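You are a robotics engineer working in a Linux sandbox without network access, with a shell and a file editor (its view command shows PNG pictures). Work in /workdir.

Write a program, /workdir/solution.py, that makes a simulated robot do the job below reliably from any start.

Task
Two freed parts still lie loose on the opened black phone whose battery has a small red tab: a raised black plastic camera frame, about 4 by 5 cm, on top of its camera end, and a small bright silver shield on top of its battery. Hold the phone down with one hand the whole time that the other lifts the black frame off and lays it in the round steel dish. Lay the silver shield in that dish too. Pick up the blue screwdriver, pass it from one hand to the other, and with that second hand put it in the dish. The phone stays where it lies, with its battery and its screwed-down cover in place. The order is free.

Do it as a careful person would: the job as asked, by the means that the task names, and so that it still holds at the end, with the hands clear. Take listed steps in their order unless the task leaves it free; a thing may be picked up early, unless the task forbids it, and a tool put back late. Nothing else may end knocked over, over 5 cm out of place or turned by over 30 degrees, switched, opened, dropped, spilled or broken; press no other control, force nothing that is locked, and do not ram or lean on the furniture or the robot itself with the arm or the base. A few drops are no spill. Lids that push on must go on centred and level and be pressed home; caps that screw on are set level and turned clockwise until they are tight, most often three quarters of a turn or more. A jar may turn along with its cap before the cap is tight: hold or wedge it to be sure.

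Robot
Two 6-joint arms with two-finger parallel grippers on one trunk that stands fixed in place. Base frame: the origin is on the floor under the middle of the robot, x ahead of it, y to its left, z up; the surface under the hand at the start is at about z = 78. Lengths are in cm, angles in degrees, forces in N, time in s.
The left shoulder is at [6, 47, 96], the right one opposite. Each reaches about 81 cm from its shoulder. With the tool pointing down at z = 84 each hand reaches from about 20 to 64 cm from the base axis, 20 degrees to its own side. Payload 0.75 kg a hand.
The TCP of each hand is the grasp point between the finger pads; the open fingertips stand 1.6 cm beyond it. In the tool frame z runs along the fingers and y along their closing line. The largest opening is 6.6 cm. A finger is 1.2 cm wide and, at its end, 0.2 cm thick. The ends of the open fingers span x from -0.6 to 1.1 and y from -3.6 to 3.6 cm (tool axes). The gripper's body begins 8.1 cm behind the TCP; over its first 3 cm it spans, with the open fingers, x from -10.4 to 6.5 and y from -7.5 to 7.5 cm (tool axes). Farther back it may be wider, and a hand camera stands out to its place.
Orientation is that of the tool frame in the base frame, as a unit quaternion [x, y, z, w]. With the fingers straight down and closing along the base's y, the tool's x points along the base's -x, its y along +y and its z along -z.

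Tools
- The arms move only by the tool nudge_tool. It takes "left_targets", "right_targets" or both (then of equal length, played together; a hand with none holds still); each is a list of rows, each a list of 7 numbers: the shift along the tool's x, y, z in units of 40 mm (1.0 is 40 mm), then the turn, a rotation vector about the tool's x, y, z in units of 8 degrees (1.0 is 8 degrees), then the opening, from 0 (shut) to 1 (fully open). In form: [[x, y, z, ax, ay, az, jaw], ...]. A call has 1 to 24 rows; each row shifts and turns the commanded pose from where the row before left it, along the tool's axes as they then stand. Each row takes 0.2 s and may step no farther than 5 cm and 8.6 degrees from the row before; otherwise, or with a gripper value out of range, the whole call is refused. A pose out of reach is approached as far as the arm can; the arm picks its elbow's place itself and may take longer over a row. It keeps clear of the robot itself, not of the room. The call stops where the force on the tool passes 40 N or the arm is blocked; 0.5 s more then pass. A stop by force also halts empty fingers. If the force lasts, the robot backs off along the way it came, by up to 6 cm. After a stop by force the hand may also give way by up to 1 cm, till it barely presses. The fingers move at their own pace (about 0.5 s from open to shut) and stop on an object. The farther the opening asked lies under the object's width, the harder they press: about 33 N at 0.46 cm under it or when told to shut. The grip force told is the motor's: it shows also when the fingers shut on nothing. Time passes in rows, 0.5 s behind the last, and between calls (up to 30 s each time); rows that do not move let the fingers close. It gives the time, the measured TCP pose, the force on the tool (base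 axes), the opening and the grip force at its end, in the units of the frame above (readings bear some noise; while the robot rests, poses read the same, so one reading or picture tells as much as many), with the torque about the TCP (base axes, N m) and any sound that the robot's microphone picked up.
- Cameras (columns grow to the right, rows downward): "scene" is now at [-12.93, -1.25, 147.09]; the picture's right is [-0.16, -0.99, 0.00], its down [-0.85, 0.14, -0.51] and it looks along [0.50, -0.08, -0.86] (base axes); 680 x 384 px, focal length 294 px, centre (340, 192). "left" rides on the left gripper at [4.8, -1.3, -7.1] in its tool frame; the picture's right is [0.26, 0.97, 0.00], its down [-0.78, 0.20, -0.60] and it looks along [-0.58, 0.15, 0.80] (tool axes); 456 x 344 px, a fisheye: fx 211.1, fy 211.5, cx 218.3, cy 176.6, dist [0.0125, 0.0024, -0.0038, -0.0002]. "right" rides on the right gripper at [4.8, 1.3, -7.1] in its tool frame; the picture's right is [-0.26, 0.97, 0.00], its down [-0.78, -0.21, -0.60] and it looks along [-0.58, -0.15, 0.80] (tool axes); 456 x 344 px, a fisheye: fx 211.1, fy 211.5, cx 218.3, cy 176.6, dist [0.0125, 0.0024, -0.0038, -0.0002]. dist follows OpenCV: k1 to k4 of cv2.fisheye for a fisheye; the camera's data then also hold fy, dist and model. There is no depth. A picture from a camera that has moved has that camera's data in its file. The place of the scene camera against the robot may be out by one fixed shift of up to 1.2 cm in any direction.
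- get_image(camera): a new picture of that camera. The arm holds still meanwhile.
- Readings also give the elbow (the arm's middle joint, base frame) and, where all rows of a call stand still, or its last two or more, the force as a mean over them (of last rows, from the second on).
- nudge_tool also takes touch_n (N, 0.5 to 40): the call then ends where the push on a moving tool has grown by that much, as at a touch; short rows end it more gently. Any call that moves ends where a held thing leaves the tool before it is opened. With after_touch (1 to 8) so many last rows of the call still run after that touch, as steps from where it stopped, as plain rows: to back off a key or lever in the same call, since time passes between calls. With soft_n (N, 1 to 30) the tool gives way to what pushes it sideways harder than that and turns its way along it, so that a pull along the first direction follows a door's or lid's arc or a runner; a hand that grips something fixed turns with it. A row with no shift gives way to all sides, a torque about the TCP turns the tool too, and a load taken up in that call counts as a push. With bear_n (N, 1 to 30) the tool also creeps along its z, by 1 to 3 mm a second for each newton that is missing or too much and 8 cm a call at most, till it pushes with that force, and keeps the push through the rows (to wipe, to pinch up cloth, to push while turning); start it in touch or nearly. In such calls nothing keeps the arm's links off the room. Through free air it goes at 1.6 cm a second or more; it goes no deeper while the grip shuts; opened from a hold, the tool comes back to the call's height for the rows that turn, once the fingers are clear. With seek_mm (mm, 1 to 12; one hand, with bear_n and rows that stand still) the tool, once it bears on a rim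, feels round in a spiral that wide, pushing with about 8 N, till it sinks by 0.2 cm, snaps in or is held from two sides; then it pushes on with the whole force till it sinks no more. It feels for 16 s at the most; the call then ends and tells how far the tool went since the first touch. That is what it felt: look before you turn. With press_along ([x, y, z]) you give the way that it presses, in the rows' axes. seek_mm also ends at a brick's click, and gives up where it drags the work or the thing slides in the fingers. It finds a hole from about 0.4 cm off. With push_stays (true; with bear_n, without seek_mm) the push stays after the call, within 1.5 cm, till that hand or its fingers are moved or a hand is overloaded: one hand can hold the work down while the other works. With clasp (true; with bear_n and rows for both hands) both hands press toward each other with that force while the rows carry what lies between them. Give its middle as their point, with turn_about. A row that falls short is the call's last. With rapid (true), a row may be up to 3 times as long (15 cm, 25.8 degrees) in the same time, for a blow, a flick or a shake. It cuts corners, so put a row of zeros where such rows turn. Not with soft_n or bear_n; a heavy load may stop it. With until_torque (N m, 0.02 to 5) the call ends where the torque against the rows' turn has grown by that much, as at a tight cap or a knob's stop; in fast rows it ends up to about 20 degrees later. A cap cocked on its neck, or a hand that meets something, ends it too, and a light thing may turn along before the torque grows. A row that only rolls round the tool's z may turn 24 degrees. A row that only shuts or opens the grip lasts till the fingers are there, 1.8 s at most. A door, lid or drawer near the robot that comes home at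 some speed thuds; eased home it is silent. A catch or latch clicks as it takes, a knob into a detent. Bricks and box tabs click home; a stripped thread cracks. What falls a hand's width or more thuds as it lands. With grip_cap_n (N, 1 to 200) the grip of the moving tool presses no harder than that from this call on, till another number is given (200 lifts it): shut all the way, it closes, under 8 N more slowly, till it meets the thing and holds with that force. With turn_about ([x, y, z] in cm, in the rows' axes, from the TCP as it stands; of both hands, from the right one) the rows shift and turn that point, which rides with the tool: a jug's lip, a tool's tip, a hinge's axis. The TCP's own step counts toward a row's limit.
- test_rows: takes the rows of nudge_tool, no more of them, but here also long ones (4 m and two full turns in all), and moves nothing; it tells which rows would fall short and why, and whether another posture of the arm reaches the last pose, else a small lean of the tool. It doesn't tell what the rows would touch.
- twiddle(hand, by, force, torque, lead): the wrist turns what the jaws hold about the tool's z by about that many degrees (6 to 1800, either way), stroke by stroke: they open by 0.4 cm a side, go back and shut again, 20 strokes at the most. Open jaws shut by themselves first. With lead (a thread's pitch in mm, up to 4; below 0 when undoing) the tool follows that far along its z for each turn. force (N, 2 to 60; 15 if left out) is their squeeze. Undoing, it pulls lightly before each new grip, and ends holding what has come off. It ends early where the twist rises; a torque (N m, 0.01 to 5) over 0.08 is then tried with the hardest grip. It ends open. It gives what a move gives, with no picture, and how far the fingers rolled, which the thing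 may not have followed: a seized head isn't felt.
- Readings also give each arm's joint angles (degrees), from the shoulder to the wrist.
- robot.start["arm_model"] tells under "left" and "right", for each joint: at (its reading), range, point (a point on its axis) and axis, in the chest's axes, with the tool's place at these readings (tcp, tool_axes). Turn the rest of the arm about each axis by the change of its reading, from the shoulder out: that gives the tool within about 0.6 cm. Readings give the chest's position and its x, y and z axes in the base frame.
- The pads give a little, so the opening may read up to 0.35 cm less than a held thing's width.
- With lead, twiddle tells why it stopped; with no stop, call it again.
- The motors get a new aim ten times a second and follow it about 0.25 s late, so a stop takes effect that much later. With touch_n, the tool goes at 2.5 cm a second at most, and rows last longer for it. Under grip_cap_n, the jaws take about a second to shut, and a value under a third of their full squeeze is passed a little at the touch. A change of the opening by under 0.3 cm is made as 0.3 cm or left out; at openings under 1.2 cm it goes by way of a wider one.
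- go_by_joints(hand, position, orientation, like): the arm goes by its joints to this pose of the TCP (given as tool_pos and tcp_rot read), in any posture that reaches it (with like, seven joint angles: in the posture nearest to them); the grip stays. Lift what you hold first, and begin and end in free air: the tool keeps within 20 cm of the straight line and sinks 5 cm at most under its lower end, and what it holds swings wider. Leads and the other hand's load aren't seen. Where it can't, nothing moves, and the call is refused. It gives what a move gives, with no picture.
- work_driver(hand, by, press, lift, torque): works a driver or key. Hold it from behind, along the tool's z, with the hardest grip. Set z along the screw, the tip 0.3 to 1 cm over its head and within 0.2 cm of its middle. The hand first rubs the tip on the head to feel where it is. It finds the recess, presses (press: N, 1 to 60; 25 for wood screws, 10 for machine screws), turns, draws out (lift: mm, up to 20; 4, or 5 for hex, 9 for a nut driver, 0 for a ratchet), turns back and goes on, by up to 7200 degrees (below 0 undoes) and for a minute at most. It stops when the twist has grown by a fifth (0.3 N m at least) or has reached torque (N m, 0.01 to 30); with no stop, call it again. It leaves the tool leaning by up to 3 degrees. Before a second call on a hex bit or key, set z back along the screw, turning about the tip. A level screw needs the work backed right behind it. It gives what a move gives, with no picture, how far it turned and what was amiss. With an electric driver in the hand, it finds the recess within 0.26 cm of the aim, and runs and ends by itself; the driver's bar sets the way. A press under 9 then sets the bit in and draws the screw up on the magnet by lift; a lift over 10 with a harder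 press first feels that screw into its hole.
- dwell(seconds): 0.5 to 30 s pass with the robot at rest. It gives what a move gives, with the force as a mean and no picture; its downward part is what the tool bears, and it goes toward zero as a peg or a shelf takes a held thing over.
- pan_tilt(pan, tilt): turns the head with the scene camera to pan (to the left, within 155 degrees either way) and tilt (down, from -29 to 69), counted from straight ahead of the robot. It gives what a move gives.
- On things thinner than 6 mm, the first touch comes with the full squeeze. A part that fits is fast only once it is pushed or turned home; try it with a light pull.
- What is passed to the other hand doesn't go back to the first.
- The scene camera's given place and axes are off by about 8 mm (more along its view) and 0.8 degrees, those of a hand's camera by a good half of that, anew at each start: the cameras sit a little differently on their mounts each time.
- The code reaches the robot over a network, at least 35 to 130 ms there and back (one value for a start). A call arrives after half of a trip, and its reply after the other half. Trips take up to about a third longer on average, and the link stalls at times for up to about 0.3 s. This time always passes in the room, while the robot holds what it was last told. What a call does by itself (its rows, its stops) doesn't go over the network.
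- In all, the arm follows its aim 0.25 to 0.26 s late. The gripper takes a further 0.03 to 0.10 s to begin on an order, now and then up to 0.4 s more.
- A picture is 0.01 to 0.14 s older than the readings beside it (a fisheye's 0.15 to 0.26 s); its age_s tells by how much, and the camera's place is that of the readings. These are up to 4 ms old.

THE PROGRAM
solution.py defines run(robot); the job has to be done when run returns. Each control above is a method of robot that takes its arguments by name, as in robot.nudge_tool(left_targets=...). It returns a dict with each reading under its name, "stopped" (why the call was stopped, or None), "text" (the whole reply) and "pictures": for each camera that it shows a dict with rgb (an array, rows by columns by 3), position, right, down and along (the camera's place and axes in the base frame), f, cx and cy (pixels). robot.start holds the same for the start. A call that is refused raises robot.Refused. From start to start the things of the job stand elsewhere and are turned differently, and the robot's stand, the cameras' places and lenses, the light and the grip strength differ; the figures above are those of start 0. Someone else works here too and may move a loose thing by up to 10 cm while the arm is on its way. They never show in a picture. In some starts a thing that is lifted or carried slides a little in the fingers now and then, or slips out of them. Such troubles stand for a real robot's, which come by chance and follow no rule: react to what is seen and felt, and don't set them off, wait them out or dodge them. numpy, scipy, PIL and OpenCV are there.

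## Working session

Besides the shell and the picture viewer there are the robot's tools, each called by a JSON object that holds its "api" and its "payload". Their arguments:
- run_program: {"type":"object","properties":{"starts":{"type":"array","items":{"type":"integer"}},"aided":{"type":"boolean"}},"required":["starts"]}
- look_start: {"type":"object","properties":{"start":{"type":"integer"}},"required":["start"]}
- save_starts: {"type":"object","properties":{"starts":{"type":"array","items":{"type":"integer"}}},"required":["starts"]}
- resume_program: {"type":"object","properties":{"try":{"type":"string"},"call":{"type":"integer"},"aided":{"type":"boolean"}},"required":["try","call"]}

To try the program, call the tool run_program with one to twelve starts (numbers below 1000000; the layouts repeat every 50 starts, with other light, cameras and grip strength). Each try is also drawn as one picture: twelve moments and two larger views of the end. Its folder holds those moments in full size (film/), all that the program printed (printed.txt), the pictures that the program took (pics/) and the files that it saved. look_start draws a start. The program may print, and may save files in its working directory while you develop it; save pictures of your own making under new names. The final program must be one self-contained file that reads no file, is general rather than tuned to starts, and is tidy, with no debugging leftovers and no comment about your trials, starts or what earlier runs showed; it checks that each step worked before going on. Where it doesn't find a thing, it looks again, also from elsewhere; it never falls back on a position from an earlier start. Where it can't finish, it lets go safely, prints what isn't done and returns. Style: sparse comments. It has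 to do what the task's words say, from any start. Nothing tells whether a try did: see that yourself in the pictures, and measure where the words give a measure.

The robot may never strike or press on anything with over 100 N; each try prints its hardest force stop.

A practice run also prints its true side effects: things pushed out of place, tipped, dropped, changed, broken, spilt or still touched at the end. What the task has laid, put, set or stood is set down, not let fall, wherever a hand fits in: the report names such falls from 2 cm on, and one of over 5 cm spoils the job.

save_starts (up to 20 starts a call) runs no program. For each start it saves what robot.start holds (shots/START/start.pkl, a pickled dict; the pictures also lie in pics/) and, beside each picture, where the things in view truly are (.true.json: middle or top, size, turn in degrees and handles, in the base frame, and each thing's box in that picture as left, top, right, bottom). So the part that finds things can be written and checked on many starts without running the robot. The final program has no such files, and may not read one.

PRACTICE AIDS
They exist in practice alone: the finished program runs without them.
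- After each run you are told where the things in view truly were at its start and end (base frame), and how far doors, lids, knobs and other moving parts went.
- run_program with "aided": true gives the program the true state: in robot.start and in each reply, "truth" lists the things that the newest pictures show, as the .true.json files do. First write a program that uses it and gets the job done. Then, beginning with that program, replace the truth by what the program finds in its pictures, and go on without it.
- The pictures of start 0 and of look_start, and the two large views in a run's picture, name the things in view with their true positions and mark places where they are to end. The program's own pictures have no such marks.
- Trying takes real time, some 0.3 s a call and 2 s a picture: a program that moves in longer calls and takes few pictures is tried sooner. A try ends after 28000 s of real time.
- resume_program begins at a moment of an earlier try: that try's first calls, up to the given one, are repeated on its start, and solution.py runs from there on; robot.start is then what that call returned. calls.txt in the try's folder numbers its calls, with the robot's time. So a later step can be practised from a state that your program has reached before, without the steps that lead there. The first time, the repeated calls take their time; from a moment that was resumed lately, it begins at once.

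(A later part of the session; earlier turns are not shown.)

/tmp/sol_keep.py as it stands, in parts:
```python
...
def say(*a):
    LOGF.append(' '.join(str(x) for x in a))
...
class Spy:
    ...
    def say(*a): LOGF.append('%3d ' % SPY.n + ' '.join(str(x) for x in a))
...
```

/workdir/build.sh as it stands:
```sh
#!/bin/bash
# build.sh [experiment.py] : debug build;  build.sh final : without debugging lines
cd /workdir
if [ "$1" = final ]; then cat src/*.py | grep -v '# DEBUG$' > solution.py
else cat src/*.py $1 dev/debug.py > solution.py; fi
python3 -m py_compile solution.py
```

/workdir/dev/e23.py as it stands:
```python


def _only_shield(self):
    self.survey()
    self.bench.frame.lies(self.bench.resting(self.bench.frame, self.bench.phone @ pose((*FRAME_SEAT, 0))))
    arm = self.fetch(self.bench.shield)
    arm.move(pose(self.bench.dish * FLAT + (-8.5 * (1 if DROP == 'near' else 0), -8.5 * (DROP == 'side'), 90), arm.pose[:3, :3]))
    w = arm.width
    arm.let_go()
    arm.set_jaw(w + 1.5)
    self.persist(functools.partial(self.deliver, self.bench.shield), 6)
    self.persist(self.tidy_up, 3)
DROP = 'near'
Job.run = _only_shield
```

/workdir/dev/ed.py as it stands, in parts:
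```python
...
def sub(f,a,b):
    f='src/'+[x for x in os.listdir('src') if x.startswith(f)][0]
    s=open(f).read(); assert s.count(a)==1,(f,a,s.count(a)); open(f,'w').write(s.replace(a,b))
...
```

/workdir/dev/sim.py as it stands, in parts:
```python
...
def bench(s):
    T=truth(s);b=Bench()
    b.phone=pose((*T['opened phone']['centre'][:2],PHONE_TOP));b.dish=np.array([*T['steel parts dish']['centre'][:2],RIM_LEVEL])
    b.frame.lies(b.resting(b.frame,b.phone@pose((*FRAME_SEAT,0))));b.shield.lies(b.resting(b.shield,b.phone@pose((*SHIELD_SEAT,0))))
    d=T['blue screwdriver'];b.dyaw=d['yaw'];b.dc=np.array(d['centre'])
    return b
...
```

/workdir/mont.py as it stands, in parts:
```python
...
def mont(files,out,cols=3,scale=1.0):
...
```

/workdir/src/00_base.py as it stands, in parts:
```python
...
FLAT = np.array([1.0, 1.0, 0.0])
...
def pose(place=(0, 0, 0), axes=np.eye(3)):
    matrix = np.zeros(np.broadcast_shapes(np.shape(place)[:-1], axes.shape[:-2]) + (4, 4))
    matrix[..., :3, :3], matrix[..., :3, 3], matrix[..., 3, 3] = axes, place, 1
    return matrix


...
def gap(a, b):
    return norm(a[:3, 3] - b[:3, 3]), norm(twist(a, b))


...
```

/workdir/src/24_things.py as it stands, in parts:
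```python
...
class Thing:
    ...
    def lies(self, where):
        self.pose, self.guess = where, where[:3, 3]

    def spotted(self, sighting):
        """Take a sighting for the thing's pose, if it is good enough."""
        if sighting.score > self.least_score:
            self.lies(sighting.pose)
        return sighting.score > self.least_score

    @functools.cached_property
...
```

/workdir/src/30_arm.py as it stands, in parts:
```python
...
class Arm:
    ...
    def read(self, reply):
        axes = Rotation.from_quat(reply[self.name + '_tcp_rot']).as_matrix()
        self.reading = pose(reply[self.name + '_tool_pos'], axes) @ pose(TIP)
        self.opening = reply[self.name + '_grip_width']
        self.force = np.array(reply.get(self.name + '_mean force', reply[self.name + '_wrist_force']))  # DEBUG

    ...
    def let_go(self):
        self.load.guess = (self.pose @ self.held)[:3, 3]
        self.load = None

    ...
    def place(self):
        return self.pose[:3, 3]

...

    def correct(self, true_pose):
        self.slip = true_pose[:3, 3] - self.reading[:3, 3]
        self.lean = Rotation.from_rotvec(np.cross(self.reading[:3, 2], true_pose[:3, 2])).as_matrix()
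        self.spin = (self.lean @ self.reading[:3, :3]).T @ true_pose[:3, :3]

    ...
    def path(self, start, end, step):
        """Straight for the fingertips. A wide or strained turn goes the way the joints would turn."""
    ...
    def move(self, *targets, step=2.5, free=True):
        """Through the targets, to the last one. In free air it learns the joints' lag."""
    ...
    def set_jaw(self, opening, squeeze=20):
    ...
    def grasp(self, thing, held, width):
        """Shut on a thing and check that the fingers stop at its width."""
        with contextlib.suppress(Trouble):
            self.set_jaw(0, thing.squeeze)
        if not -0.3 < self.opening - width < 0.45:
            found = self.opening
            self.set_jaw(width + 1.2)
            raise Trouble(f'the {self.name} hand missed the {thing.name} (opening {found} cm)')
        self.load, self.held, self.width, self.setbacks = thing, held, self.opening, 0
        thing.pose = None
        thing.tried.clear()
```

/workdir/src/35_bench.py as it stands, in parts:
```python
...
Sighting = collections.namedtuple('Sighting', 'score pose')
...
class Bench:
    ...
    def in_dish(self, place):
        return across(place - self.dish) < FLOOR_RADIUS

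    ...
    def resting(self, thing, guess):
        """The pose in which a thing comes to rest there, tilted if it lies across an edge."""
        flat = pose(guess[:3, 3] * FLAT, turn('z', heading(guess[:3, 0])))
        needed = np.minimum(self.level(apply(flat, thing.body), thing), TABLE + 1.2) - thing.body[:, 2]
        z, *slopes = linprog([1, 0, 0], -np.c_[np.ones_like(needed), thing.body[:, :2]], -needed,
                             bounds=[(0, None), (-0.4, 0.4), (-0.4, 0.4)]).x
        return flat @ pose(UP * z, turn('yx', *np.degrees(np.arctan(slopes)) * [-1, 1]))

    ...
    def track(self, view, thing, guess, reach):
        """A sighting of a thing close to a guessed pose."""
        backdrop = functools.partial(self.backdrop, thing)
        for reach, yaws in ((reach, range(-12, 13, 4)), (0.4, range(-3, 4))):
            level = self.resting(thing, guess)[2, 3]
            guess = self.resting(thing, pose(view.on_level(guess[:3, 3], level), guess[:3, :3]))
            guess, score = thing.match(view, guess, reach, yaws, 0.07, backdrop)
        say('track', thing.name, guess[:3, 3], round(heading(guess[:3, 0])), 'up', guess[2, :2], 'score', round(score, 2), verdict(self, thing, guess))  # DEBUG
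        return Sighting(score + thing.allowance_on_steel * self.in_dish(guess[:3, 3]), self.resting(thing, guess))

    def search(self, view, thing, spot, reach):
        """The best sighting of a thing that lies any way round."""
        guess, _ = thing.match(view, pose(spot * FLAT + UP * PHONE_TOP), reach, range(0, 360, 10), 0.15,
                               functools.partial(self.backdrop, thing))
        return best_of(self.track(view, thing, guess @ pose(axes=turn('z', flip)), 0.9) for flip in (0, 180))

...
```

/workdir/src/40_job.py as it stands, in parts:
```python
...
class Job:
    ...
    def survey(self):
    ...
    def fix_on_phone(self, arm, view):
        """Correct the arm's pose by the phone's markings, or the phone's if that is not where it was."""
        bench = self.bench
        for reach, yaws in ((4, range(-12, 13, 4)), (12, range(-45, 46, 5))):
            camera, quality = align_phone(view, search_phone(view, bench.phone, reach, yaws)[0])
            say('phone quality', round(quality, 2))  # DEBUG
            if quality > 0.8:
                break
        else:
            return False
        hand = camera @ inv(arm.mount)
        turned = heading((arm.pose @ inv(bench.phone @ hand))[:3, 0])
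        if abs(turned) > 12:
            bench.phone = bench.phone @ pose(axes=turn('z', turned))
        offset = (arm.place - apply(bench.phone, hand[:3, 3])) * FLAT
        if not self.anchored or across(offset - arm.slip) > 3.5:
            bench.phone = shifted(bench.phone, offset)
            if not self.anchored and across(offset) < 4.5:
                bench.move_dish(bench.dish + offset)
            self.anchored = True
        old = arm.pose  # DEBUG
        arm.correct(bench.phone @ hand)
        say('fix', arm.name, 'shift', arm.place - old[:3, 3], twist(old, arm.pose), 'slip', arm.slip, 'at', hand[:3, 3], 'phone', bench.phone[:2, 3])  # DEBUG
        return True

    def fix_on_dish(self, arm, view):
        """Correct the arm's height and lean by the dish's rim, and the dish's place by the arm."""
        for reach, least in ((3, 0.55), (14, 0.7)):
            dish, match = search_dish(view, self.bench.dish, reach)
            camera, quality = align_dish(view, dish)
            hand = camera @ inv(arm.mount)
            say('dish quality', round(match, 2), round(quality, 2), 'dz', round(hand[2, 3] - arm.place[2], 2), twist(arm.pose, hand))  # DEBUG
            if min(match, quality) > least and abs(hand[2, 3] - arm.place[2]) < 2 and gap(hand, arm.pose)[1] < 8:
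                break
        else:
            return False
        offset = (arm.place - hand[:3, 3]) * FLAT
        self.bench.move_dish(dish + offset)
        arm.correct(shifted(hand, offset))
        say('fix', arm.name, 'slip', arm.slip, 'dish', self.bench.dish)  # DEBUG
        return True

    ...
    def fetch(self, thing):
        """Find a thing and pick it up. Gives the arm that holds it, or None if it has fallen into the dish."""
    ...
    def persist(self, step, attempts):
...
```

```bash
cd /workdir && cat > dev/scores.py <<'E'
import glob,re,numpy as np,sys
rows=[]
for f in sorted(glob.glob('/workdir/runs/0[2-9]*/log.txt')):
    if int(f.split('/')[3][:3])<int(sys.argv[1]): continue
    dish=None
    for l in open(f):
        m=re.search(r'dish \[(.*?)\]',l)
        if m: dish=np.array(m.group(1).split(),float)
        m=re.search(r'survey \[.*?\] \S+ \S+ \[(.*?)\]',l)
        if m: dish=np.array(m.group(1).split(),float)
        m=re.search(r'track (\w+ \w+) \[(.*?)\] (\S+) up \[(.*?)\] score (\S+) ERR \[(.*?)\]',l)
        if m:
            p,e=[np.array(m.group(i).split(),float) for i in (2,6)]
            rows.append((m.group(1),np.hypot(*(p-dish)[:2])<5.7,np.hypot(*e[:2])<1.6,float(m.group(5)),np.hypot(*(p-dish)[:2]),f.split('/')[3],l.split()[0]))
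for n in ('silver shield','black frame','blue screwdriver'):
    for d in (0,1):
        for ok in (1,0):
            s=sorted([r for r in rows if r[0]==n and r[1]==d and r[2]==ok],key=lambda r:r[3]*(1 if ok else -1))
            u=[]
            for r in s:
                if r[5:] not in [x[5:] for x in u]: u.append(r)
            print(n,'dish' if d else 'out','true' if ok else 'false',len(u),[(r[3],round(r[4],1),r[5],r[6]) for r in u[:6]], np.median([r[3] for r in u]) if u else '')
E
python3 dev/scores.py 28 | sed 's/np.float64//g'
```

```text
silver shield out true 249 [(0.64, (7.7), '031_start27', '179'), (1.65, (8.3), '031_start27', '117'), (2.03, (8.5), '031_start27', '111'), (2.08, (7.9), '031_start27', '158'), (2.2, (21.0), '031_start25', '93'), (2.45, (6.8), '031_start27', '197')] 3.62
silver shield out false 23 [(2.08, (8.1), '040_start18', '73'), (1.7, (8.1), '031_start27', '146'), (1.64, (8.2), '031_start17', '94'), (1.61, (17.6), '028_start12', '93'), (1.5, (8.4), '031_start27', '140'), (1.47, (8.6), '028_start9', '117')] 0.38
silver shield dish true 42 [(1.61, (3.5), '029_start13', '92'), (1.79, (4.0), '029_start10', '111'), (1.82, (4.3), '031_start17', '88'), (1.85, (1.1), '028_start12', '84'), (1.92, (2.0), '031_start27', '297'), (1.95, (3.5), '031_start20', '92')] 2.83
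silver shield dish false 47 [(2.63, (3.7), '031_start10', '92'), (2.51, (3.3), '040_start18', '76'), (2.11, (5.0), '028_start12', '87'), (2.08, (3.4), '029_start31', '100'), (1.84, (4.4), '031_start17', '97'), (1.83, (4.9), '028_start12', '99')] 1.53
black frame out true 144 [(1.06, (17.6), '029_start19', '8'), (1.21, (21.9), '029_start10', '8'), (1.23, (21.8), '031_start10', '8'), (1.32, (14.3), '029_start19', '119'), (1.55, (20.1), '029_start14', '8'), (1.83, (17.5), '031_start27', '8')] 4.09
black frame out false 1 [(0.84, (12.5), '029_start35', '47')] 0.84
black frame dish true 30 [(5.97, (2.4), '029_start4', '54'), (6.42, (2.0), '028_start6', '56'), (7.59, (0.9), '031_start27', '54'), (8.38, (2.5), '029_start19', '150'), (8.57, (2.6), '029_start11', '54'), (9.36, (0.8), '029_start15', '57')] 10.425
black frame dish false 0 [] 
blue screwdriver out true 174 [(4.8, (23.2), '031_start20', '112'), (5.73, (18.6), '029_start4', '136'), (6.12, (19.7), '029_start4', '102'), (6.24, (18.2), '029_start4', '139'), (6.28, (18.9), '029_start4', '130'), (6.38, (18.0), '029_start4', '133')] 7.42
blue screwdriver out false 77 [(6.1, (19.8), '029_start4', '105'), (6.03, (33.9), '031_start10', '99'), (6.02, (22.1), '029_start7', '144'), (6.01, (20.1), '028_start6', '94'), (6.0, (34.5), '029_start10', '118'), (5.99, (18.1), '029_start11', '104')] 5.8
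blue screwdriver dish true 35 [(0.43, (3.0), '029_start31', '178'), (2.23, (2.0), '029_start11', '173'), (2.65, (1.5), '029_start11', '167'), (3.13, (1.9), '029_start31', '195'), (3.25, (1.0), '029_start2', '292'), (3.7, (2.3), '029_start31', '192')] 4.69
blue screwdriver dish false 28 [(5.63, (3.5), '028_start9', '188'), (5.23, (3.6), '028_start3', '165'), (5.15, (0.8), '029_start2', '307'), (4.78, (0.5), '031_start10', '152'), (4.65, (1.0), '029_start35', '333'), (3.68, (1.5), '028_start12', '183')] 0.10500000000000001
```

```bash
cd /workdir && cat dev/show.py; cat dev/zoom.py; ls dev; for x in "031_start10 92" "028_start12 87" "029_start31 100" "029_start13 92" "029_start10 111" "031_start17 88"; do set -- $x; grep -E "^ *$2 (pic|track)" runs/$1/log.txt | cut -c1-150; done
```

```text
import sys,pickle,cv2,numpy as np
sys.path.append('/workdir'); from mont import mont
run=sys.argv[1];K=pickle.load(open(f'/workdir/runs/{run}/kept.pkl','rb'));cols=int(sys.argv[2]);sc=float(sys.argv[3])
ims=[]
for i in (map(int,sys.argv[4:]) if sys.argv[4:] else range(len(K))):
    im=K[i]['picture']['rgb'][...,::-1].copy();cv2.putText(im,f"{i} {K[i]['tag']}",(3,14),0,.5,(0,255,0),1);ims.append(im)
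mont(ims,'/workdir/v/a.png',cols,sc)
import sys,pickle,cv2,numpy as np
sys.path.append('/workdir'); from mont import mont
run=sys.argv[1];K=pickle.load(open(f'/workdir/runs/{run}/kept.pkl','rb'));cols=int(sys.argv[2]);sc=float(sys.argv[3]);x0,y0,x1,y1=map(int,sys.argv[4].split(','))
ims=[]
for i in map(int,sys.argv[5:]):
    im=K[i]['picture']['rgb'][y0:y1,x0:x1,::-1].astype(np.float32)/255
    im=(im**0.6*255).astype(np.uint8);im=cv2.resize(im,None,fx=sc,fy=sc,interpolation=cv2.INTER_CUBIC);cv2.putText(im,f"{i}",(3,14),0,.5,(0,255,0),1);ims.append(im)
mont(ims,'/workdir/v/a.png',cols,1)
V.pkl
a1.py
a10.py
a2.py
a3.py
a4.py
a5.py
a6.py
a7.py
a8.py
a9.py
b1.py
b2.py
b3.py
c1.py
c2.py
c3.py
c4.py
c5.py
c6.py
cam.py
cred.py
d1.py
debug.py
e1.py
e10.py
e2.py
e20.py
e21.py
e22.py
e23.py
e3.py
e4.py
e5.py
e6.py
e7.py
e8.py
e9.py
ed.py
f1.py
f2.py
f3.py
fing.py
fix.py
g1.py
g2.py
g3.py
h1.py
h10.py
h11.py
h12.py
h13.py
h14.py
h15.py
h16.py
h17.py
h18.py
h2.py
h3.py
h4.py
h5.py
h6.py
h7.py
h8.py
h9.py
kin.py
lib0.py
load.py
mkx.py
mounts.pkl
moved.py
plot.py
reg.py
scores.py
show.py
sim.py
slips.py
sum.py
tilts.py
tmpl.npy
x1.py
x2.py
zoom.py
 92 pic 21 right
 92 track silver shield [61.32 -7.94 78.25] 67 up [0. 0.] score 2.63 ERR [ 1.21  1.47 -0.25] yaw -3 (tilt 0)
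 87 pic 19 right
 87 track silver shield [ 57.14 -11.04  79.01] 174 up [0.21 0.36] score 1.99 ERR [-1.91 -5.08  0.21] yaw 61 (tilt 14)
 87 track silver shield [ 57.24 -11.07  78.96] -3 up [-0.17 -0.36] score 2.11 ERR [-1.82 -5.11  0.16] yaw 244 (tilt 14)
100 pic 23 right
100 track silver shield [57.27 -9.54 78.25] 42 up [0. 0.] score 2.08 ERR [ 0.1  -3.02 -0.55] yaw 113 (tilt 166)
100 track silver shield [57.27 -9.54 78.25] -138 up [0. 0.] score 2.08 ERR [ 0.1  -3.02 -0.55] yaw -67 (tilt 166)
 92 pic 21 left
 92 track silver shield [54.45 -2.64 78.25] -40 up [0. 0.] score 1.61 ERR [ 0.36 -0.22 -0.25] yaw -4 (tilt 0)
111 pic 24 right
111 track silver shield [55.96 -2.25 78.34] 171 up [0.05 0.  ] score 3.68 ERR [ 0.39  0.23 -0.16] yaw 181 (tilt 0)
111 track silver shield [55.98 -2.22 78.48] -12 up [0.01 0.23] score 1.79 ERR [ 0.41  0.27 -0.02] yaw -1 (tilt 0)
 88 pic 19 left
 88 track silver shield [52.17  4.54 78.65] 81 up [ 0.22 -0.01] score 1.82 ERR [ 0.56 -0.27 -0.25] yaw 178 (tilt 0)
 88 track silver shield [52.21  4.46 78.65] -108 up [0. 0.] score 1.85 ERR [ 0.6  -0.35 -0.25] yaw -11 (tilt 0)
```

```bash
cd /workdir && cat > dev/pick.py <<'E'
import sys,pickle,cv2,numpy as np
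sys.path.append('/workdir'); from mont import mont
cols=int(sys.argv[1]);sc=float(sys.argv[2]);ims=[]
for a in sys.argv[3:]:
    run,i=a.split(':');K=pickle.load(open(f'/workdir/runs/{run}/kept.pkl','rb'))
    im=K[int(i)]['picture']['rgb'][...,::-1].copy();cv2.putText(im,a,(3,14),0,.5,(0,255,0),1);ims.append(im)
mont(ims,'/workdir/v/a.png',cols,sc)
E
rm -f v/a.png; python3 dev/pick.py 3 1.2 031_start10:21 028_start12:19 029_start31:23 029_start13:21 040_start18:7 031_start17:19
```

```text
(no output)
```

View /workdir/v/a.png

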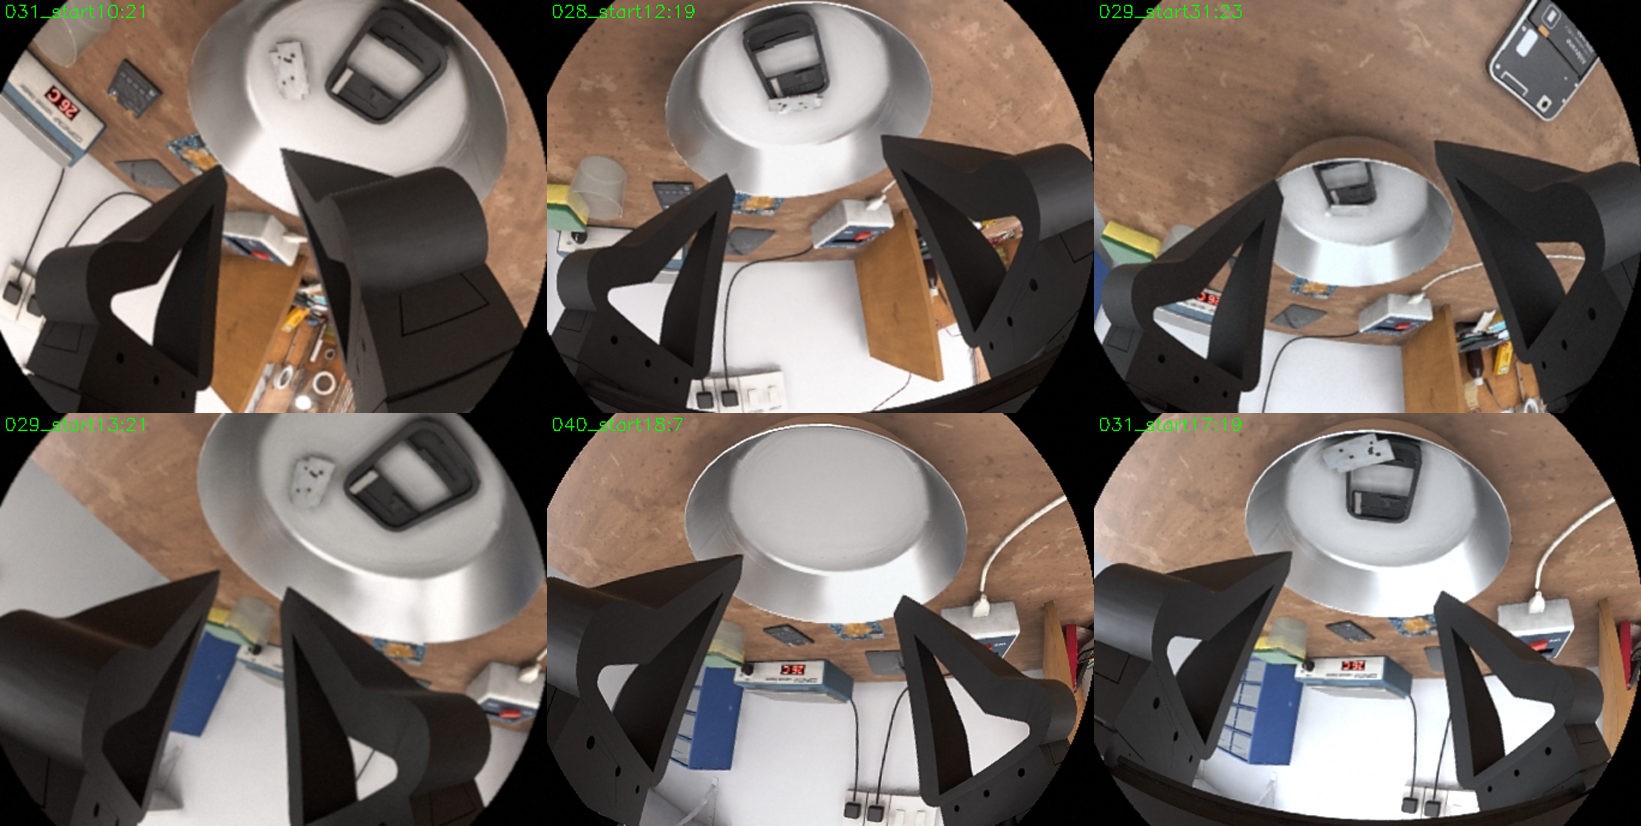

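```bash
cd /workdir && cat dev/ed.py && python3 - <<'E'
exec(open('/workdir/dev/ed.py').read())
sub('30','''    def correct(self, true_pose):
''','''    def could_be_at(self, hand):
        """Whether the readings can be that far off in height and lean."""
        return abs(hand[2, 3] - self.reading[2, 3]) < 2.2 and hand[2, :3] @ self.reading[2, :3] > np.cos(np.radians(15))

    def correct(self, true_pose):
''')
sub('40','''            say('phone quality', round(quality, 2))  # DEBUG
            if quality > 0.8:
                break
        else:
            return False
        hand = camera @ inv(arm.mount)
''','''            hand = camera @ inv(arm.mount)
            say('phone quality', round(quality, 2))  # DEBUG
            if quality > 0.8 and arm.could_be_at(bench.phone @ hand):
                break
        else:
            return False
''')
sub('40','''if min(match, quality) > least and abs(hand[2, 3] - arm.place[2]) < 2 and gap(hand, arm.pose)[1] < 8:''',
'''if min(match, quality) > least and arm.could_be_at(hand) and gap(hand, arm.pose)[1] < 8:''')
sub('35','''        return Sighting(score + thing.allowance_on_steel * self.in_dish(guess[:3, 3]), self.resting(thing, guess))
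''','''        if self.in_dish(guess[:3, 3]) and score > thing.least_score - thing.allowance_on_steel:
            score = max(score, thing.least_score)
        return Sighting(score, self.resting(thing, guess))
''')
sub('24','''        if sighting.score > self.least_score:
            self.lies(sighting.pose)
        return sighting.score > self.least_score
''','''        good = sighting.score >= self.least_score
        if good:
            self.lies(sighting.pose)
        return good
''')
sub('30','''            self.set_jaw(0, thing.squeeze)
''','''            self.set_jaw(0, thing.squeeze)
            if self.opening - width > 0.45:
                self.set_jaw(0, 2 * thing.squeeze)
''')
E
./build.sh dev/e23.py
```

```text
import os; os.chdir('/workdir')
def sub(f,a,b):
    f='src/'+[x for x in os.listdir('src') if x.startswith(f)][0]
    s=open(f).read(); assert s.count(a)==1,(f,a,s.count(a)); open(f,'w').write(s.replace(a,b))
def cut(f,a,b,new):
    f='src/'+[x for x in os.listdir('src') if x.startswith(f)][0]
    s=open(f).read(); assert s.count(a)==1,(f,a,s.count(a)); i=s.index(a); j=s.index(b,i+1) if b else len(s); open(f,'w').write(s[:i]+new+s[j:])
```

{"api": "run_program", "payload": {"starts": [18,68,17,21], "aided": true}}

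```text
start 18: the program ran to its end; ended at 124 s after 78 calls; force stops 0; side effects: none; picture: runs/041_start18/film.png
truly, at the start (base frame, cm): opened phone middle [36.0, 5.0, 78.4], turned -90.0 degrees; camera frame middle [40.9, 4.5, 78.9], turned -90.0 degrees; steel parts dish middle [57.8, 4.8, 80.1], turned -80.0 degrees; shield can middle [34.5, 5.0, 78.8], turned -90.0 degrees; blue screwdriver middle [27.5, -15.0, 78.5], turned 52.0 degrees; phone battery middle [35.1, 5.0, 78.5], turned -90.0 degrees; board cover middle [41.1, 5.0, 78.6], turned -90.0 degrees; small plastic cup middle [70.5, -16.0, 80.0], turned -90.0 degrees
truly, at the end (base frame, cm): opened phone middle [36.0, 4.9, 78.4], turned -90.0 degrees; camera frame middle [40.9, 4.4, 78.9], turned -90.0 degrees; steel parts dish middle [57.7, 4.7, 80.1], turned -80.0 degrees; shield can middle [57.7, 4.6, 78.5], turned -30.0 degrees; blue screwdriver middle [27.5, -15.0, 78.5], turned 52.0 degrees; phone battery middle [35.1, 4.9, 78.5], turned -90.0 degrees; board cover middle [41.1, 4.9, 78.6], turned -90.0 degrees
truly, parts that move: charger switch turns from -9 (shut) to 9 (open) degrees: -9 at the start, -9 to -9 on the way, -9 at the end; heater knob turns from 0 (shut) to 120 (open) degrees: 0 at the start, 0 to 0 on the way, 0 at the end

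start 68: the program ran to its end; ended at 353 s after 223 calls; force stops 0; side effects: none; picture: runs/041_start68/film.png
truly, at the start (base frame, cm): opened phone middle [36.0, 5.0, 78.4], turned -90.0 degrees; camera frame middle [40.9, 4.5, 78.9], turned -90.0 degrees; steel parts dish middle [57.8, 4.8, 80.1], turned -80.0 degrees; shield can middle [34.5, 5.0, 78.8], turned -90.0 degrees; blue screwdriver middle [27.5, -15.0, 78.5], turned 52.0 degrees; phone battery middle [35.1, 5.0, 78.5], turned -90.0 degrees; board cover middle [41.1, 5.0, 78.6], turned -90.0 degrees
truly, at the end (base frame, cm): opened phone middle [36.1, 4.8, 78.4], turned -90.0 degrees; camera frame middle [40.9, 4.3, 78.9], turned -90.0 degrees; steel parts dish middle [57.8, 4.8, 80.1], turned -80.0 degrees; shield can middle [57.7, 4.0, 78.5], turned 70.0 degrees; blue screwdriver middle [27.5, -15.0, 78.5], turned 52.0 degrees; phone battery middle [35.2, 4.8, 78.5], turned -90.0 degrees; board cover middle [41.2, 4.8, 78.6], turned -90.0 degrees
truly, parts that move: phone power button slides from 0 (shut) to 1 (open) mm: -0 at the start, -0 to -0 on the way, -0 at the end; charger switch turns from -9 (shut) to 9 (open) degrees: -9 at the start, -9 to -9 on the way, -9 at the end; heater knob turns from 0 (shut) to 120 (open) degrees: 0 at the start, 0 to 0 on the way, 0 at the end
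Trouble: the silver shield is no longer where it was.
Trouble: the silver shield slipped out of the left hand.
Trouble: the silver shield slipped out of the left hand.
Trouble: the silver shield is no longer where it was.
Trouble: the silver shield slipped out of the left hand.

start 17: the program ran to its end; ended at 120 s after 81 calls; force stops 0; side effects: none; picture: runs/041_start17/film.png
truly, at the start (base frame, cm): opened phone middle [36.0, 5.0, 78.4], turned -90.0 degrees; camera frame middle [40.9, 4.5, 78.9], turned -90.0 degrees; steel parts dish middle [57.4, 4.3, 80.1], turned -70.0 degrees; shield can middle [34.5, 5.0, 78.8], turned -90.0 degrees; blue screwdriver middle [26.6, -3.9, 78.5], turned 106.0 degrees; phone battery middle [35.1, 5.0, 78.5], turned -90.0 degrees; board cover middle [41.1, 5.0, 78.6], turned -90.0 degrees
truly, at the end (base frame, cm): opened phone middle [36.0, 5.0, 78.4], turned -90.0 degrees; camera frame middle [40.9, 4.5, 78.9], turned -90.0 degrees; steel parts dish middle [57.3, 4.3, 80.1], turned -71.0 degrees; shield can middle [57.5, 4.2, 78.5], turned -110.0 degrees; blue screwdriver middle [26.6, -3.9, 78.5], turned 106.0 degrees; phone battery middle [35.1, 5.0, 78.5], turned -90.0 degrees; board cover middle [41.1, 5.0, 78.6], turned -90.0 degrees
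truly, parts that move: charger switch turns from -9 (shut) to 9 (open) degrees: -9 at the start, -9 to -9 on the way, -9 at the end; heater knob turns from 0 (shut) to 120 (open) degrees: 0 at the start, 0 to 0 on the way, 0 at the end

start 21: the program ran to its end; ended at 206 s after 129 calls; force stops 0; side effects: none; picture: runs/041_start21/film.png
truly, at the start (base frame, cm): opened phone middle [36.0, 5.0, 78.4], turned -90.0 degrees; camera frame middle [40.9, 4.5, 78.9], turned -90.0 degrees; steel parts dish middle [55.3, -6.8, 80.1], turned -36.0 degrees; shield can middle [34.5, 5.0, 78.8], turned -90.0 degrees; blue screwdriver middle [36.7, -2.9, 78.5], turned 68.0 degrees; phone battery middle [35.1, 5.0, 78.5], turned -90.0 degrees; board cover middle [41.1, 5.0, 78.6], turned -90.0 degrees; usb plug middle [71.1, 15.0, 79.1], turned -90.0 degrees; charger switch middle [74.8, 15.0, 82.0], turned to -9.0 degrees (shut -9.0, open 9.0)
truly, at the end (base frame, cm): opened phone middle [36.0, 4.9, 78.4], turned -90.0 degrees; camera frame middle [40.9, 4.5, 78.9], turned -90.0 degrees; steel parts dish middle [59.5, -11.6, 80.1], turned -36.0 degrees; shield can middle [57.3, -13.1, 78.5], turned 150.0 degrees; blue screwdriver middle [36.7, -2.9, 78.5], turned 68.0 degrees; phone battery middle [35.1, 4.9, 78.5], turned -90.0 degrees; board cover middle [41.1, 5.0, 78.6], turned -90.0 degrees
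truly, parts that move: charger switch turns from -9 (shut) to 9 (open) degrees: -9 at the start, -9 to -9 on the way, -9 at the end; phone power button slides from 0 (shut) to 1 (open) mm: -0 at the start, -0 to -0 on the way, -0 at the end; heater knob turns from 0 (shut) to 120 (open) degrees: 0 at the start, 0 to 0 on the way, 0 at the end
Trouble: the silver shield slipped out of the right hand.
Trouble: the silver shield slipped out of the right hand.
Trouble: the silver shield slipped out of the right hand.
```

```bash
cd /workdir && grep -E "TROUBLE|grasp|jaw left 0|lay |track" runs/041_start68/log.txt | awk '!s[$1 $2]++' | cut -c1-150; grep -E "TROUBLE|grasp|jaw right 0|lay " runs/041_start21/log.txt | cut -c1-150
```

```text
  8 track silver shield [34.53  4.96 78.75] -1 up [0. 0.] score 3.87 ERR [ 0.04 -0.   -0.05] yaw -1 (tilt 0)
  8 grasp left silver shield 0.8 Grasp(x=0, yaw=0, pitch=35, width=1.8, opening=3.6, way_out=array([0., 0., 1.]))
 11 track silver shield [34.53  4.96 78.75] -2 up [0. 0.] score 3.75 ERR [ 0.04 -0.   -0.05] yaw -2 (tilt 0)
 14 track silver shield [34.6   4.96 78.75] 0 up [0. 0.] score 3.73 ERR [ 0.11 -0.   -0.05] yaw 0 (tilt 0)
 17 track silver shield [34.6   4.96 78.75] -2 up [0. 0.] score 3.7 ERR [ 0.11 -0.   -0.05] yaw -2 (tilt 0)
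 24 jaw left 0 1.76
 31 track silver shield [49.17  1.8  78.05] 168 up [0. 0.] score 3.3 ERR [-0.11 -0.36 -0.05] yaw 1 (tilt 180)
 31 grasp left silver shield 1.6 Grasp(x=0.7, yaw=180, pitch=35, width=1.8, opening=3.6, way_out=array([-0.54, -0.19,  0.82]))
 34 track silver shield [48.83  1.87 78.05] 169 up [0. 0.] score 2.36 ERR [-0.45 -0.29 -0.05] yaw 2 (tilt 180)
 37 track silver shield [48.9   1.86 78.05] 166 up [0. 0.] score 2.15 ERR [-0.38 -0.3  -0.05] yaw 0 (tilt 180)
 40 track silver shield [48.85  1.94 78.05] 166 up [0. 0.] score 1.68 ERR [-0.44 -0.22 -0.05] yaw 0 (tilt 180)
 40 TROUBLE the silver shield is no longer where it was
 46 track silver shield [49.24  1.8  78.05] 168 up [0. 0.] score 3.13 ERR [-0.05 -0.36 -0.05] yaw 1 (tilt 180)
 49 track silver shield [49.03  1.94 78.05] 167 up [0. 0.] score 2.69 ERR [-0.26 -0.22 -0.05] yaw 0 (tilt 180)
 52 track silver shield [53.49  1.83 78.74] 133 up [0.08 0.37] score 1.54 ERR [ 4.43 -0.09  0.64] yaw -33 (tilt 180)
 55 track silver shield [42.28  4.83 79.15] 86 up [0. 0.] score 0.55 ERR [-7.01  2.67  1.05] yaw -81 (tilt 180)
 58 track silver shield [34.35  5.31 78.75] 169 up [0. 0.] score 1.34 ERR [-14.93   3.15   0.65] yaw 2 (tilt 180)
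 61 track silver shield [57.66 -0.   78.44] -175 up [0.01 0.2 ] score 0.81 ERR [ 8.6  -1.93  0.34] yaw 17 (tilt 180)
 64 track silver shield [32.46  5.79 78.75] 87 up [0. 0.] score 1.11 ERR [-16.82   3.63   0.65] yaw -79 (tilt 180)
 64 grasp left silver shield 1.4 Grasp(x=0, yaw=180, pitch=40, width=1.8, opening=3.6, way_out=array([-0.54, -0.2 ,  0.82]))
 67 track silver shield [49.28  2.36 78.05] 167 up [0. 0.] score 3.29 ERR [ 0.    0.2  -0.05] yaw 0 (tilt 180)
 70 track silver shield [49.35  2.35 78.05] 168 up [0. 0.] score 3.28 ERR [ 0.07  0.18 -0.05] yaw 1 (tilt 180)
 73 track silver shield [49.44  2.4  78.05] 169 up [0. 0.] score 2.97 ERR [ 0.15  0.24 -0.05] yaw 2 (tilt 180)
 80 jaw left 0 1.76
 81 lay 0.5 [-19  40   0] [ 0.47 -0.17 78.25] [-43.97  65.79  50.42  31.92  30.36 -47.55]
 82 TROUBLE the silver shield slipped out of the left hand
 87 track silver shield [53.79  1.84 78.76] 141 up [0.07 0.37] score 1.67 ERR [ 7.21 -0.84  0.66] yaw 135 (tilt 180)
 90 track silver shield [53.26  2.65 78.74] 130 up [0.09 0.37] score 1.69 ERR [ 6.57 -0.1   0.64] yaw 123 (tilt 180)
 93 track silver shield [59.87 10.01 78.89] 157 up [-0.01 -0.37] score 1.24 ERR [12.93  7.08  0.79] yaw 151 (tilt 180)
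 96 track silver shield [61.48  5.06 78.25] 85 up [0. 0.] score 0.93 ERR [14.93  1.99  0.15] yaw 79 (tilt 180)
 99 track silver shield [46.65  2.73 78.64] 6 up [-0.18  0.32] score 2.93 ERR [-0.33  0.27  0.54] yaw 0 (tilt 180)
102 track silver shield [56.57  0.28 78.58] 176 up [0.01 0.34] score 1.31 ERR [ 9.89 -2.17  0.48] yaw 169 (tilt 180)
105 track silver shield [32.46  5.8  78.75] 85 up [0. 0.] score 0.96 ERR [-14.52   3.34   0.65] yaw 79 (tilt 180)
105 grasp left silver shield 2.8 Grasp(x=0, yaw=0, pitch=30, width=1.8, opening=3.6, way_out=array([0., 0., 1.]))
108 track silver shield [46.39  2.47 78.66] 6 up [-0.14  0.37] score 3.51 ERR [-0.59  0.01  0.56] yaw 0 (tilt 180)
111 track silver shield [46.15  2.37 78.65] 6 up [-0.14  0.37] score 2.44 ERR [-0.83 -0.09  0.55] yaw 0 (tilt 180)
114 track silver shield [46.09  2.35 78.66] 5 up [-0.15  0.36] score 2.23 ERR [-0.89 -0.11  0.56] yaw -1 (tilt 180)
124 jaw left 0 1.73
125 TROUBLE the silver shield slipped out of the left hand
130 track silver shield [46.37  3.25 78.81] 4 up [-0.21  0.36] score 2.87 ERR [-0.41  0.49  0.71] yaw -3 (tilt 180)
133 track silver shield [53.82  1.85 78.76] 143 up [0.08 0.37] score 1.61 ERR [ 7.41 -1.13  0.66] yaw 134 (tilt 180)
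136 track silver shield [53.5   4.76 78.25] 71 up [0. 0.] score 0.3 ERR [7.08 1.78 0.15] yaw 63 (tilt 180)
139 track silver shield [32.45  5.78 78.75] 85 up [0. 0.] score 0.65 ERR [-14.33   3.02   0.65] yaw 77 (tilt 180)
142 track silver shield [41.81  1.52 78.75] 40 up [0.16 0.37] score 0.17 ERR [-4.97 -1.24  0.65] yaw 32 (tilt 180)
145 track silver shield [32.46  5.79 78.75] 87 up [0. 0.] score 1.0 ERR [-14.32   3.03   0.65] yaw 79 (tilt 180)
148 track silver shield [57.67 10.09 78.65] 174 up [ 0.13 -0.21] score 1.62 ERR [11.18  7.04  0.55] yaw 166 (tilt 180)
148 grasp left silver shield 3.7 Grasp(x=0.7, yaw=0, pitch=30, width=1.8, opening=3.6, way_out=array([0., 0., 1.]))
151 track silver shield [46.27  2.83 78.78] 11 up [-0.21  0.36] score 3.48 ERR [-0.51  0.07  0.68] yaw 2 (tilt 180)
154 track silver shield [46.31  2.72 78.66] 7 up [-0.15  0.36] score 2.79 ERR [-0.47 -0.05  0.56] yaw 0 (tilt 180)
157 track silver shield [46.    2.63 78.78] 7 up [-0.21  0.36] score 2.02 ERR [-0.78 -0.13  0.68] yaw 0 (tilt 180)
157 TROUBLE the silver shield is no longer where it was
163 track silver shield [46.42  3.16 78.78] 8 up [-0.21  0.36] score 2.81 ERR [-0.36  0.4   0.68] yaw 0 (tilt 180)
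166 track silver shield [53.78  1.83 78.75] 141 up [0.07 0.37] score 1.69 ERR [ 7.34 -1.12  0.65] yaw 132 (tilt 180)
169 track silver shield [53.52  5.26 78.25] 68 up [0. 0.] score 0.29 ERR [7.08 2.31 0.15] yaw 60 (tilt 180)
172 track silver shield [32.44  5.79 78.75] 88 up [0. 0.] score 0.75 ERR [-14.34   3.03   0.65] yaw 80 (tilt 180)
175 track silver shield [42.99  2.3  78.91] 69 up [0.29 0.21] score 0.26 ERR [-3.8  -0.46  0.81] yaw 61 (tilt 180)
178 track silver shield [32.46  5.79 78.75] 85 up [0. 0.] score 1.08 ERR [-14.32   3.03   0.65] yaw 77 (tilt 180)
181 track silver shield [57.75 10.13 78.69] 174 up [ 0.17 -0.2 ] score 1.56 ERR [11.25  7.08  0.59] yaw 165 (tilt 180)
181 grasp left silver shield 4.4 Grasp(x=0.7, yaw=0, pitch=30, width=1.8, opening=3.6, way_out=array([0., 0., 1.]))
184 track silver shield [46.11  2.73 78.8 ] 11 up [-0.21  0.36] score 3.17 ERR [-0.67 -0.03  0.7 ] yaw 3 (tilt 180)
187 track silver shield [46.37  2.69 78.67] 11 up [-0.15  0.36] score 2.9 ERR [-0.41 -0.07  0.57] yaw 3 (tilt 180)
190 track silver shield [46.26  2.59 78.64] 10 up [-0.15  0.36] score 2.31 ERR [-0.52 -0.17  0.54] yaw 1 (tilt 180)
197 jaw left 0 1.76
198 lay 3.3 [  0  35 -15] [ 0.5  0.  79.2] [-43.21  65.83  48.53  26.17  33.01 -66.12]
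199 TROUBLE the silver shield slipped out of the left hand
204 track silver shield [55.65  1.39 78.69] 114 up [-0.04  0.37] score 1.28 ERR [-0.25 -0.41  0.19] yaw -42 (tilt 0)
207 track silver shield [54.25  1.67 78.55] 142 up [0.   0.32] score 1.38 ERR [-1.62 -0.18  0.05] yaw -14 (tilt 0)
210 track silver shield [59.93  1.75 78.25] 28 up [0. 0.] score 1.18 ERR [ 3.84 -0.2  -0.25] yaw 231 (tilt 0)
213 track silver shield [63.76  7.9  78.05] 112 up [0. 0.] score 1.19 ERR [ 7.58  6.34 -0.45] yaw -45 (tilt 0)
216 track silver shield [56.09  1.54 78.25] 158 up [0. 0.] score 2.27 ERR [ 0.6  -0.25 -0.25] yaw 1 (tilt 0)
219 track silver shield [55.87  1.24 78.57] 118 up [-0.01  0.31] score 1.3 ERR [-0.12 -0.34  0.07] yaw -39 (tilt 0)
222 track silver shield [32.46  5.8  78.75] 86 up [0. 0.] score 0.99 ERR [-25.12   1.64   0.25] yaw -74 (tilt 0)
  8 grasp right silver shield 0.3 Grasp(x=0, yaw=0, pitch=35, width=1.8, opening=3.6, way_out=array([0., 0., 1.]))
 24 jaw right 0 1.78
 31 grasp right silver shield 0.3 Grasp(x=0, yaw=180, pitch=35, width=1.8, opening=3.6, way_out=array([0., 0., 1.]))
 47 jaw right 0 2.08
 48 TROUBLE the silver shield slipped out of the right hand
 53 grasp right silver shield 0.3 Grasp(x=0, yaw=180, pitch=35, width=1.8, opening=3.6, way_out=array([0., 0., 1.]))
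 69 jaw right 0 2.15
 70 TROUBLE the silver shield slipped out of the right hand
 75 grasp right silver shield 0.3 Grasp(x=0, yaw=180, pitch=35, width=1.8, opening=3.6, way_out=array([0., 0., 1.]))
 91 jaw right 0 2.01
 92 TROUBLE the silver shield slipped out of the right hand
 97 grasp right silver shield 0.2 Grasp(x=0, yaw=0, pitch=35, width=1.8, opening=3.6, way_out=array([0., 0., 1.]))
113 jaw right 0 1.75
114 lay 1.5 [64 35  0] [-0.89 -0.12 78.27] [ 28.23  59.86  58.52  33.99  37.1  -59.03]
117 lay 0.3 [64 35  0] [-0.89 -0.12 78.27] [ 27.83  60.17  57.91  33.76  37.34 -58.73]
```

```bash
cd /workdir && grep -h -E "jaw \w+ 0 " runs/0{28,29,31,39}*/log.txt | awk '{printf "%.1f\n",$5}' | sort -n | uniq -c | tr '\n' ';'; echo; grep -E "^ *(8[0-9]|9[0-9]|10[0-9]|11[0-5]) (fix|phone q|move|pic)" runs/041_start68/log.txt | cut -c1-170
```

```text
     29 0.0;      1 0.1;     41 0.8;     14 0.9;     14 1.0;      3 1.1;      2 1.7;     50 1.8;      1 3.6;      2 3.8;     11 3.9;     17 4.0;      1 4.1;      1 4.7;      1 5.1;      3 5.6;
 81 move left to [46.72  0.94 83.29] off [-0.03  0.09 -0.26] 0.5 F [ 12.2  -17.87  -7.13] w 1.76 effort 0.09
 85 move left to [53.53  5.03 85.  ] off [-0.13 -0.07  0.31] 0.6 F [-2.61  1.44 -8.54] w 6.59 effort 0.0
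 87 pic 21 left
 87 fix left slip [-0.08  0.14 -0.27] dish [57.28  5.18 82.3 ]
 88 move left to [55.91  5.99 85.  ] off [-0.06 -0.02  0.49] 0.3 F [-16.41  13.6    0.45] w 6.59 effort 0.09
 90 pic 22 left
 90 fix left slip [-0.08  0.14 -0.29] dish [57.39  5.25 82.3 ]
 91 move left to [60.02  6.7  85.  ] off [ 0.01 -0.09  0.42] 0.6 F [-16.29   9.95   3.  ] w 6.59 effort 0.11
 93 pic 23 left
 93 fix left slip [-0.08  0.14 -0.33] dish [57.64  5.43 82.3 ]
 94 move left to [53.39 13.85 85.  ] off [-0.08  0.2  -0.01] 0.1 F [ 16.37 -11.03  -4.14] w 6.59 effort 0.0
 96 pic 24 left
 96 fix left slip [-0.08  0.14 -0.37] dish [57.26  5.57 82.3 ]
 97 move left to [44.67  5.17 85.  ] off [-0.05  0.02  0.33] 0.6 F [-16.94  18.25  -1.7 ] w 6.59 effort 0.06
 99 pic 25 left
 99 phone quality 0.96
 99 fix left shift [0.02 0.04 0.27] [ 1.38 -1.    0.08] slip [-0.07  0.18 -0.09] at [8.66 0.25 6.91] phone [35.98  4.96]
100 move left to [51.61 -1.65 85.  ] off [0.03 0.03 0.13] 0.2 F [-16.6   18.18   1.53] w 6.59 effort 0.23
102 pic 26 left
102 fix left slip [-0.07  0.18 -0.05] dish [57.39  4.95 82.3 ]
103 move left to [36.56  4.15 85.  ] off [0.11 0.05 0.1 ] 0.7 F [ 15.67 -20.87  -3.05] w 6.59 effort 0.03
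105 pic 27 left
105 phone quality 0.96
105 fix left shift [-0.   -0.01  0.11] [-0.67 -0.47 -0.32] slip [-0.07  0.18  0.06] at [ 0.67 -0.75  6.52] phone [35.98  4.96]
106 move left to [47.06  2.8  84.24] off [0.15 0.02 0.19] 0.8 F [-0.4   1.11  4.87] w 3.68 effort 0.54
108 pic 28 left
108 phone quality 0
108 phone quality 0.2
108 fix left slip [-0.07  0.18 -0.23] dish [56.58  4.87 82.3 ]
109 move left to [46.81  2.54 80.74] off [ 0.24 -0.03  0.18] 0.7 F [ 4.16 -5.66  5.29] w 3.68 effort 0.42
111 pic 29 left
111 phone quality 0
111 phone quality 0.09
112 move left to [46.56  2.43 80.64] off [0.16 0.   0.08] 0.4 F [ 3.51 -3.63  3.74] w 3.68 effort 0.43
114 pic 30 left
114 phone quality 0
114 phone quality 0.26
115 move left to [46.51  2.41 80.44] off [ 0.05 -0.   -0.14] 0.3 F [ 13.96 -21.38  -4.33] w 2.69 effort 0.35
```

```bash
cd /workdir && python3 - <<'E'
exec(open('/workdir/dev/ed.py').read())
sub('30','''        """Shut on a thing and check that the fingers stop at its width."""
        with contextlib.suppress(Trouble):
            self.set_jaw(0, thing.squeeze)
            if self.opening - width > 0.45:
                self.set_jaw(0, 2 * thing.squeeze)
''','''        """Shut on a thing, harder if the fingertips drag on the bench, and check that they stop at its width."""
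        for firmness in (1, 1.7, 2.5):
            with contextlib.suppress(Trouble):
                self.set_jaw(0, firmness * thing.squeeze)
            if self.opening < width + 0.13:
                break
''')
E
cat > dev/e23.py <<'E'


def _only_shield(self):
    self.survey()
    arm = self.fetch(self.bench.shield)
    k = int(self.robot.start['left_tool_pos'][2] * 100) % 3
    off = [(-8.5, 0), (-3, -8.5), (-4, 8)][k]
    say('drop at', off)
    arm.move(pose(self.bench.dish * FLAT + (*off, 88), arm.pose[:3, :3]))
    w = arm.width
    arm.let_go()
    arm.set_jaw(w + 1.5)
    self.persist(functools.partial(self.deliver, self.bench.shield), 8)
    self.persist(self.tidy_up, 3)
Job.run = _only_shield
E
./build.sh dev/e23.py
```

```text
(no output)
```

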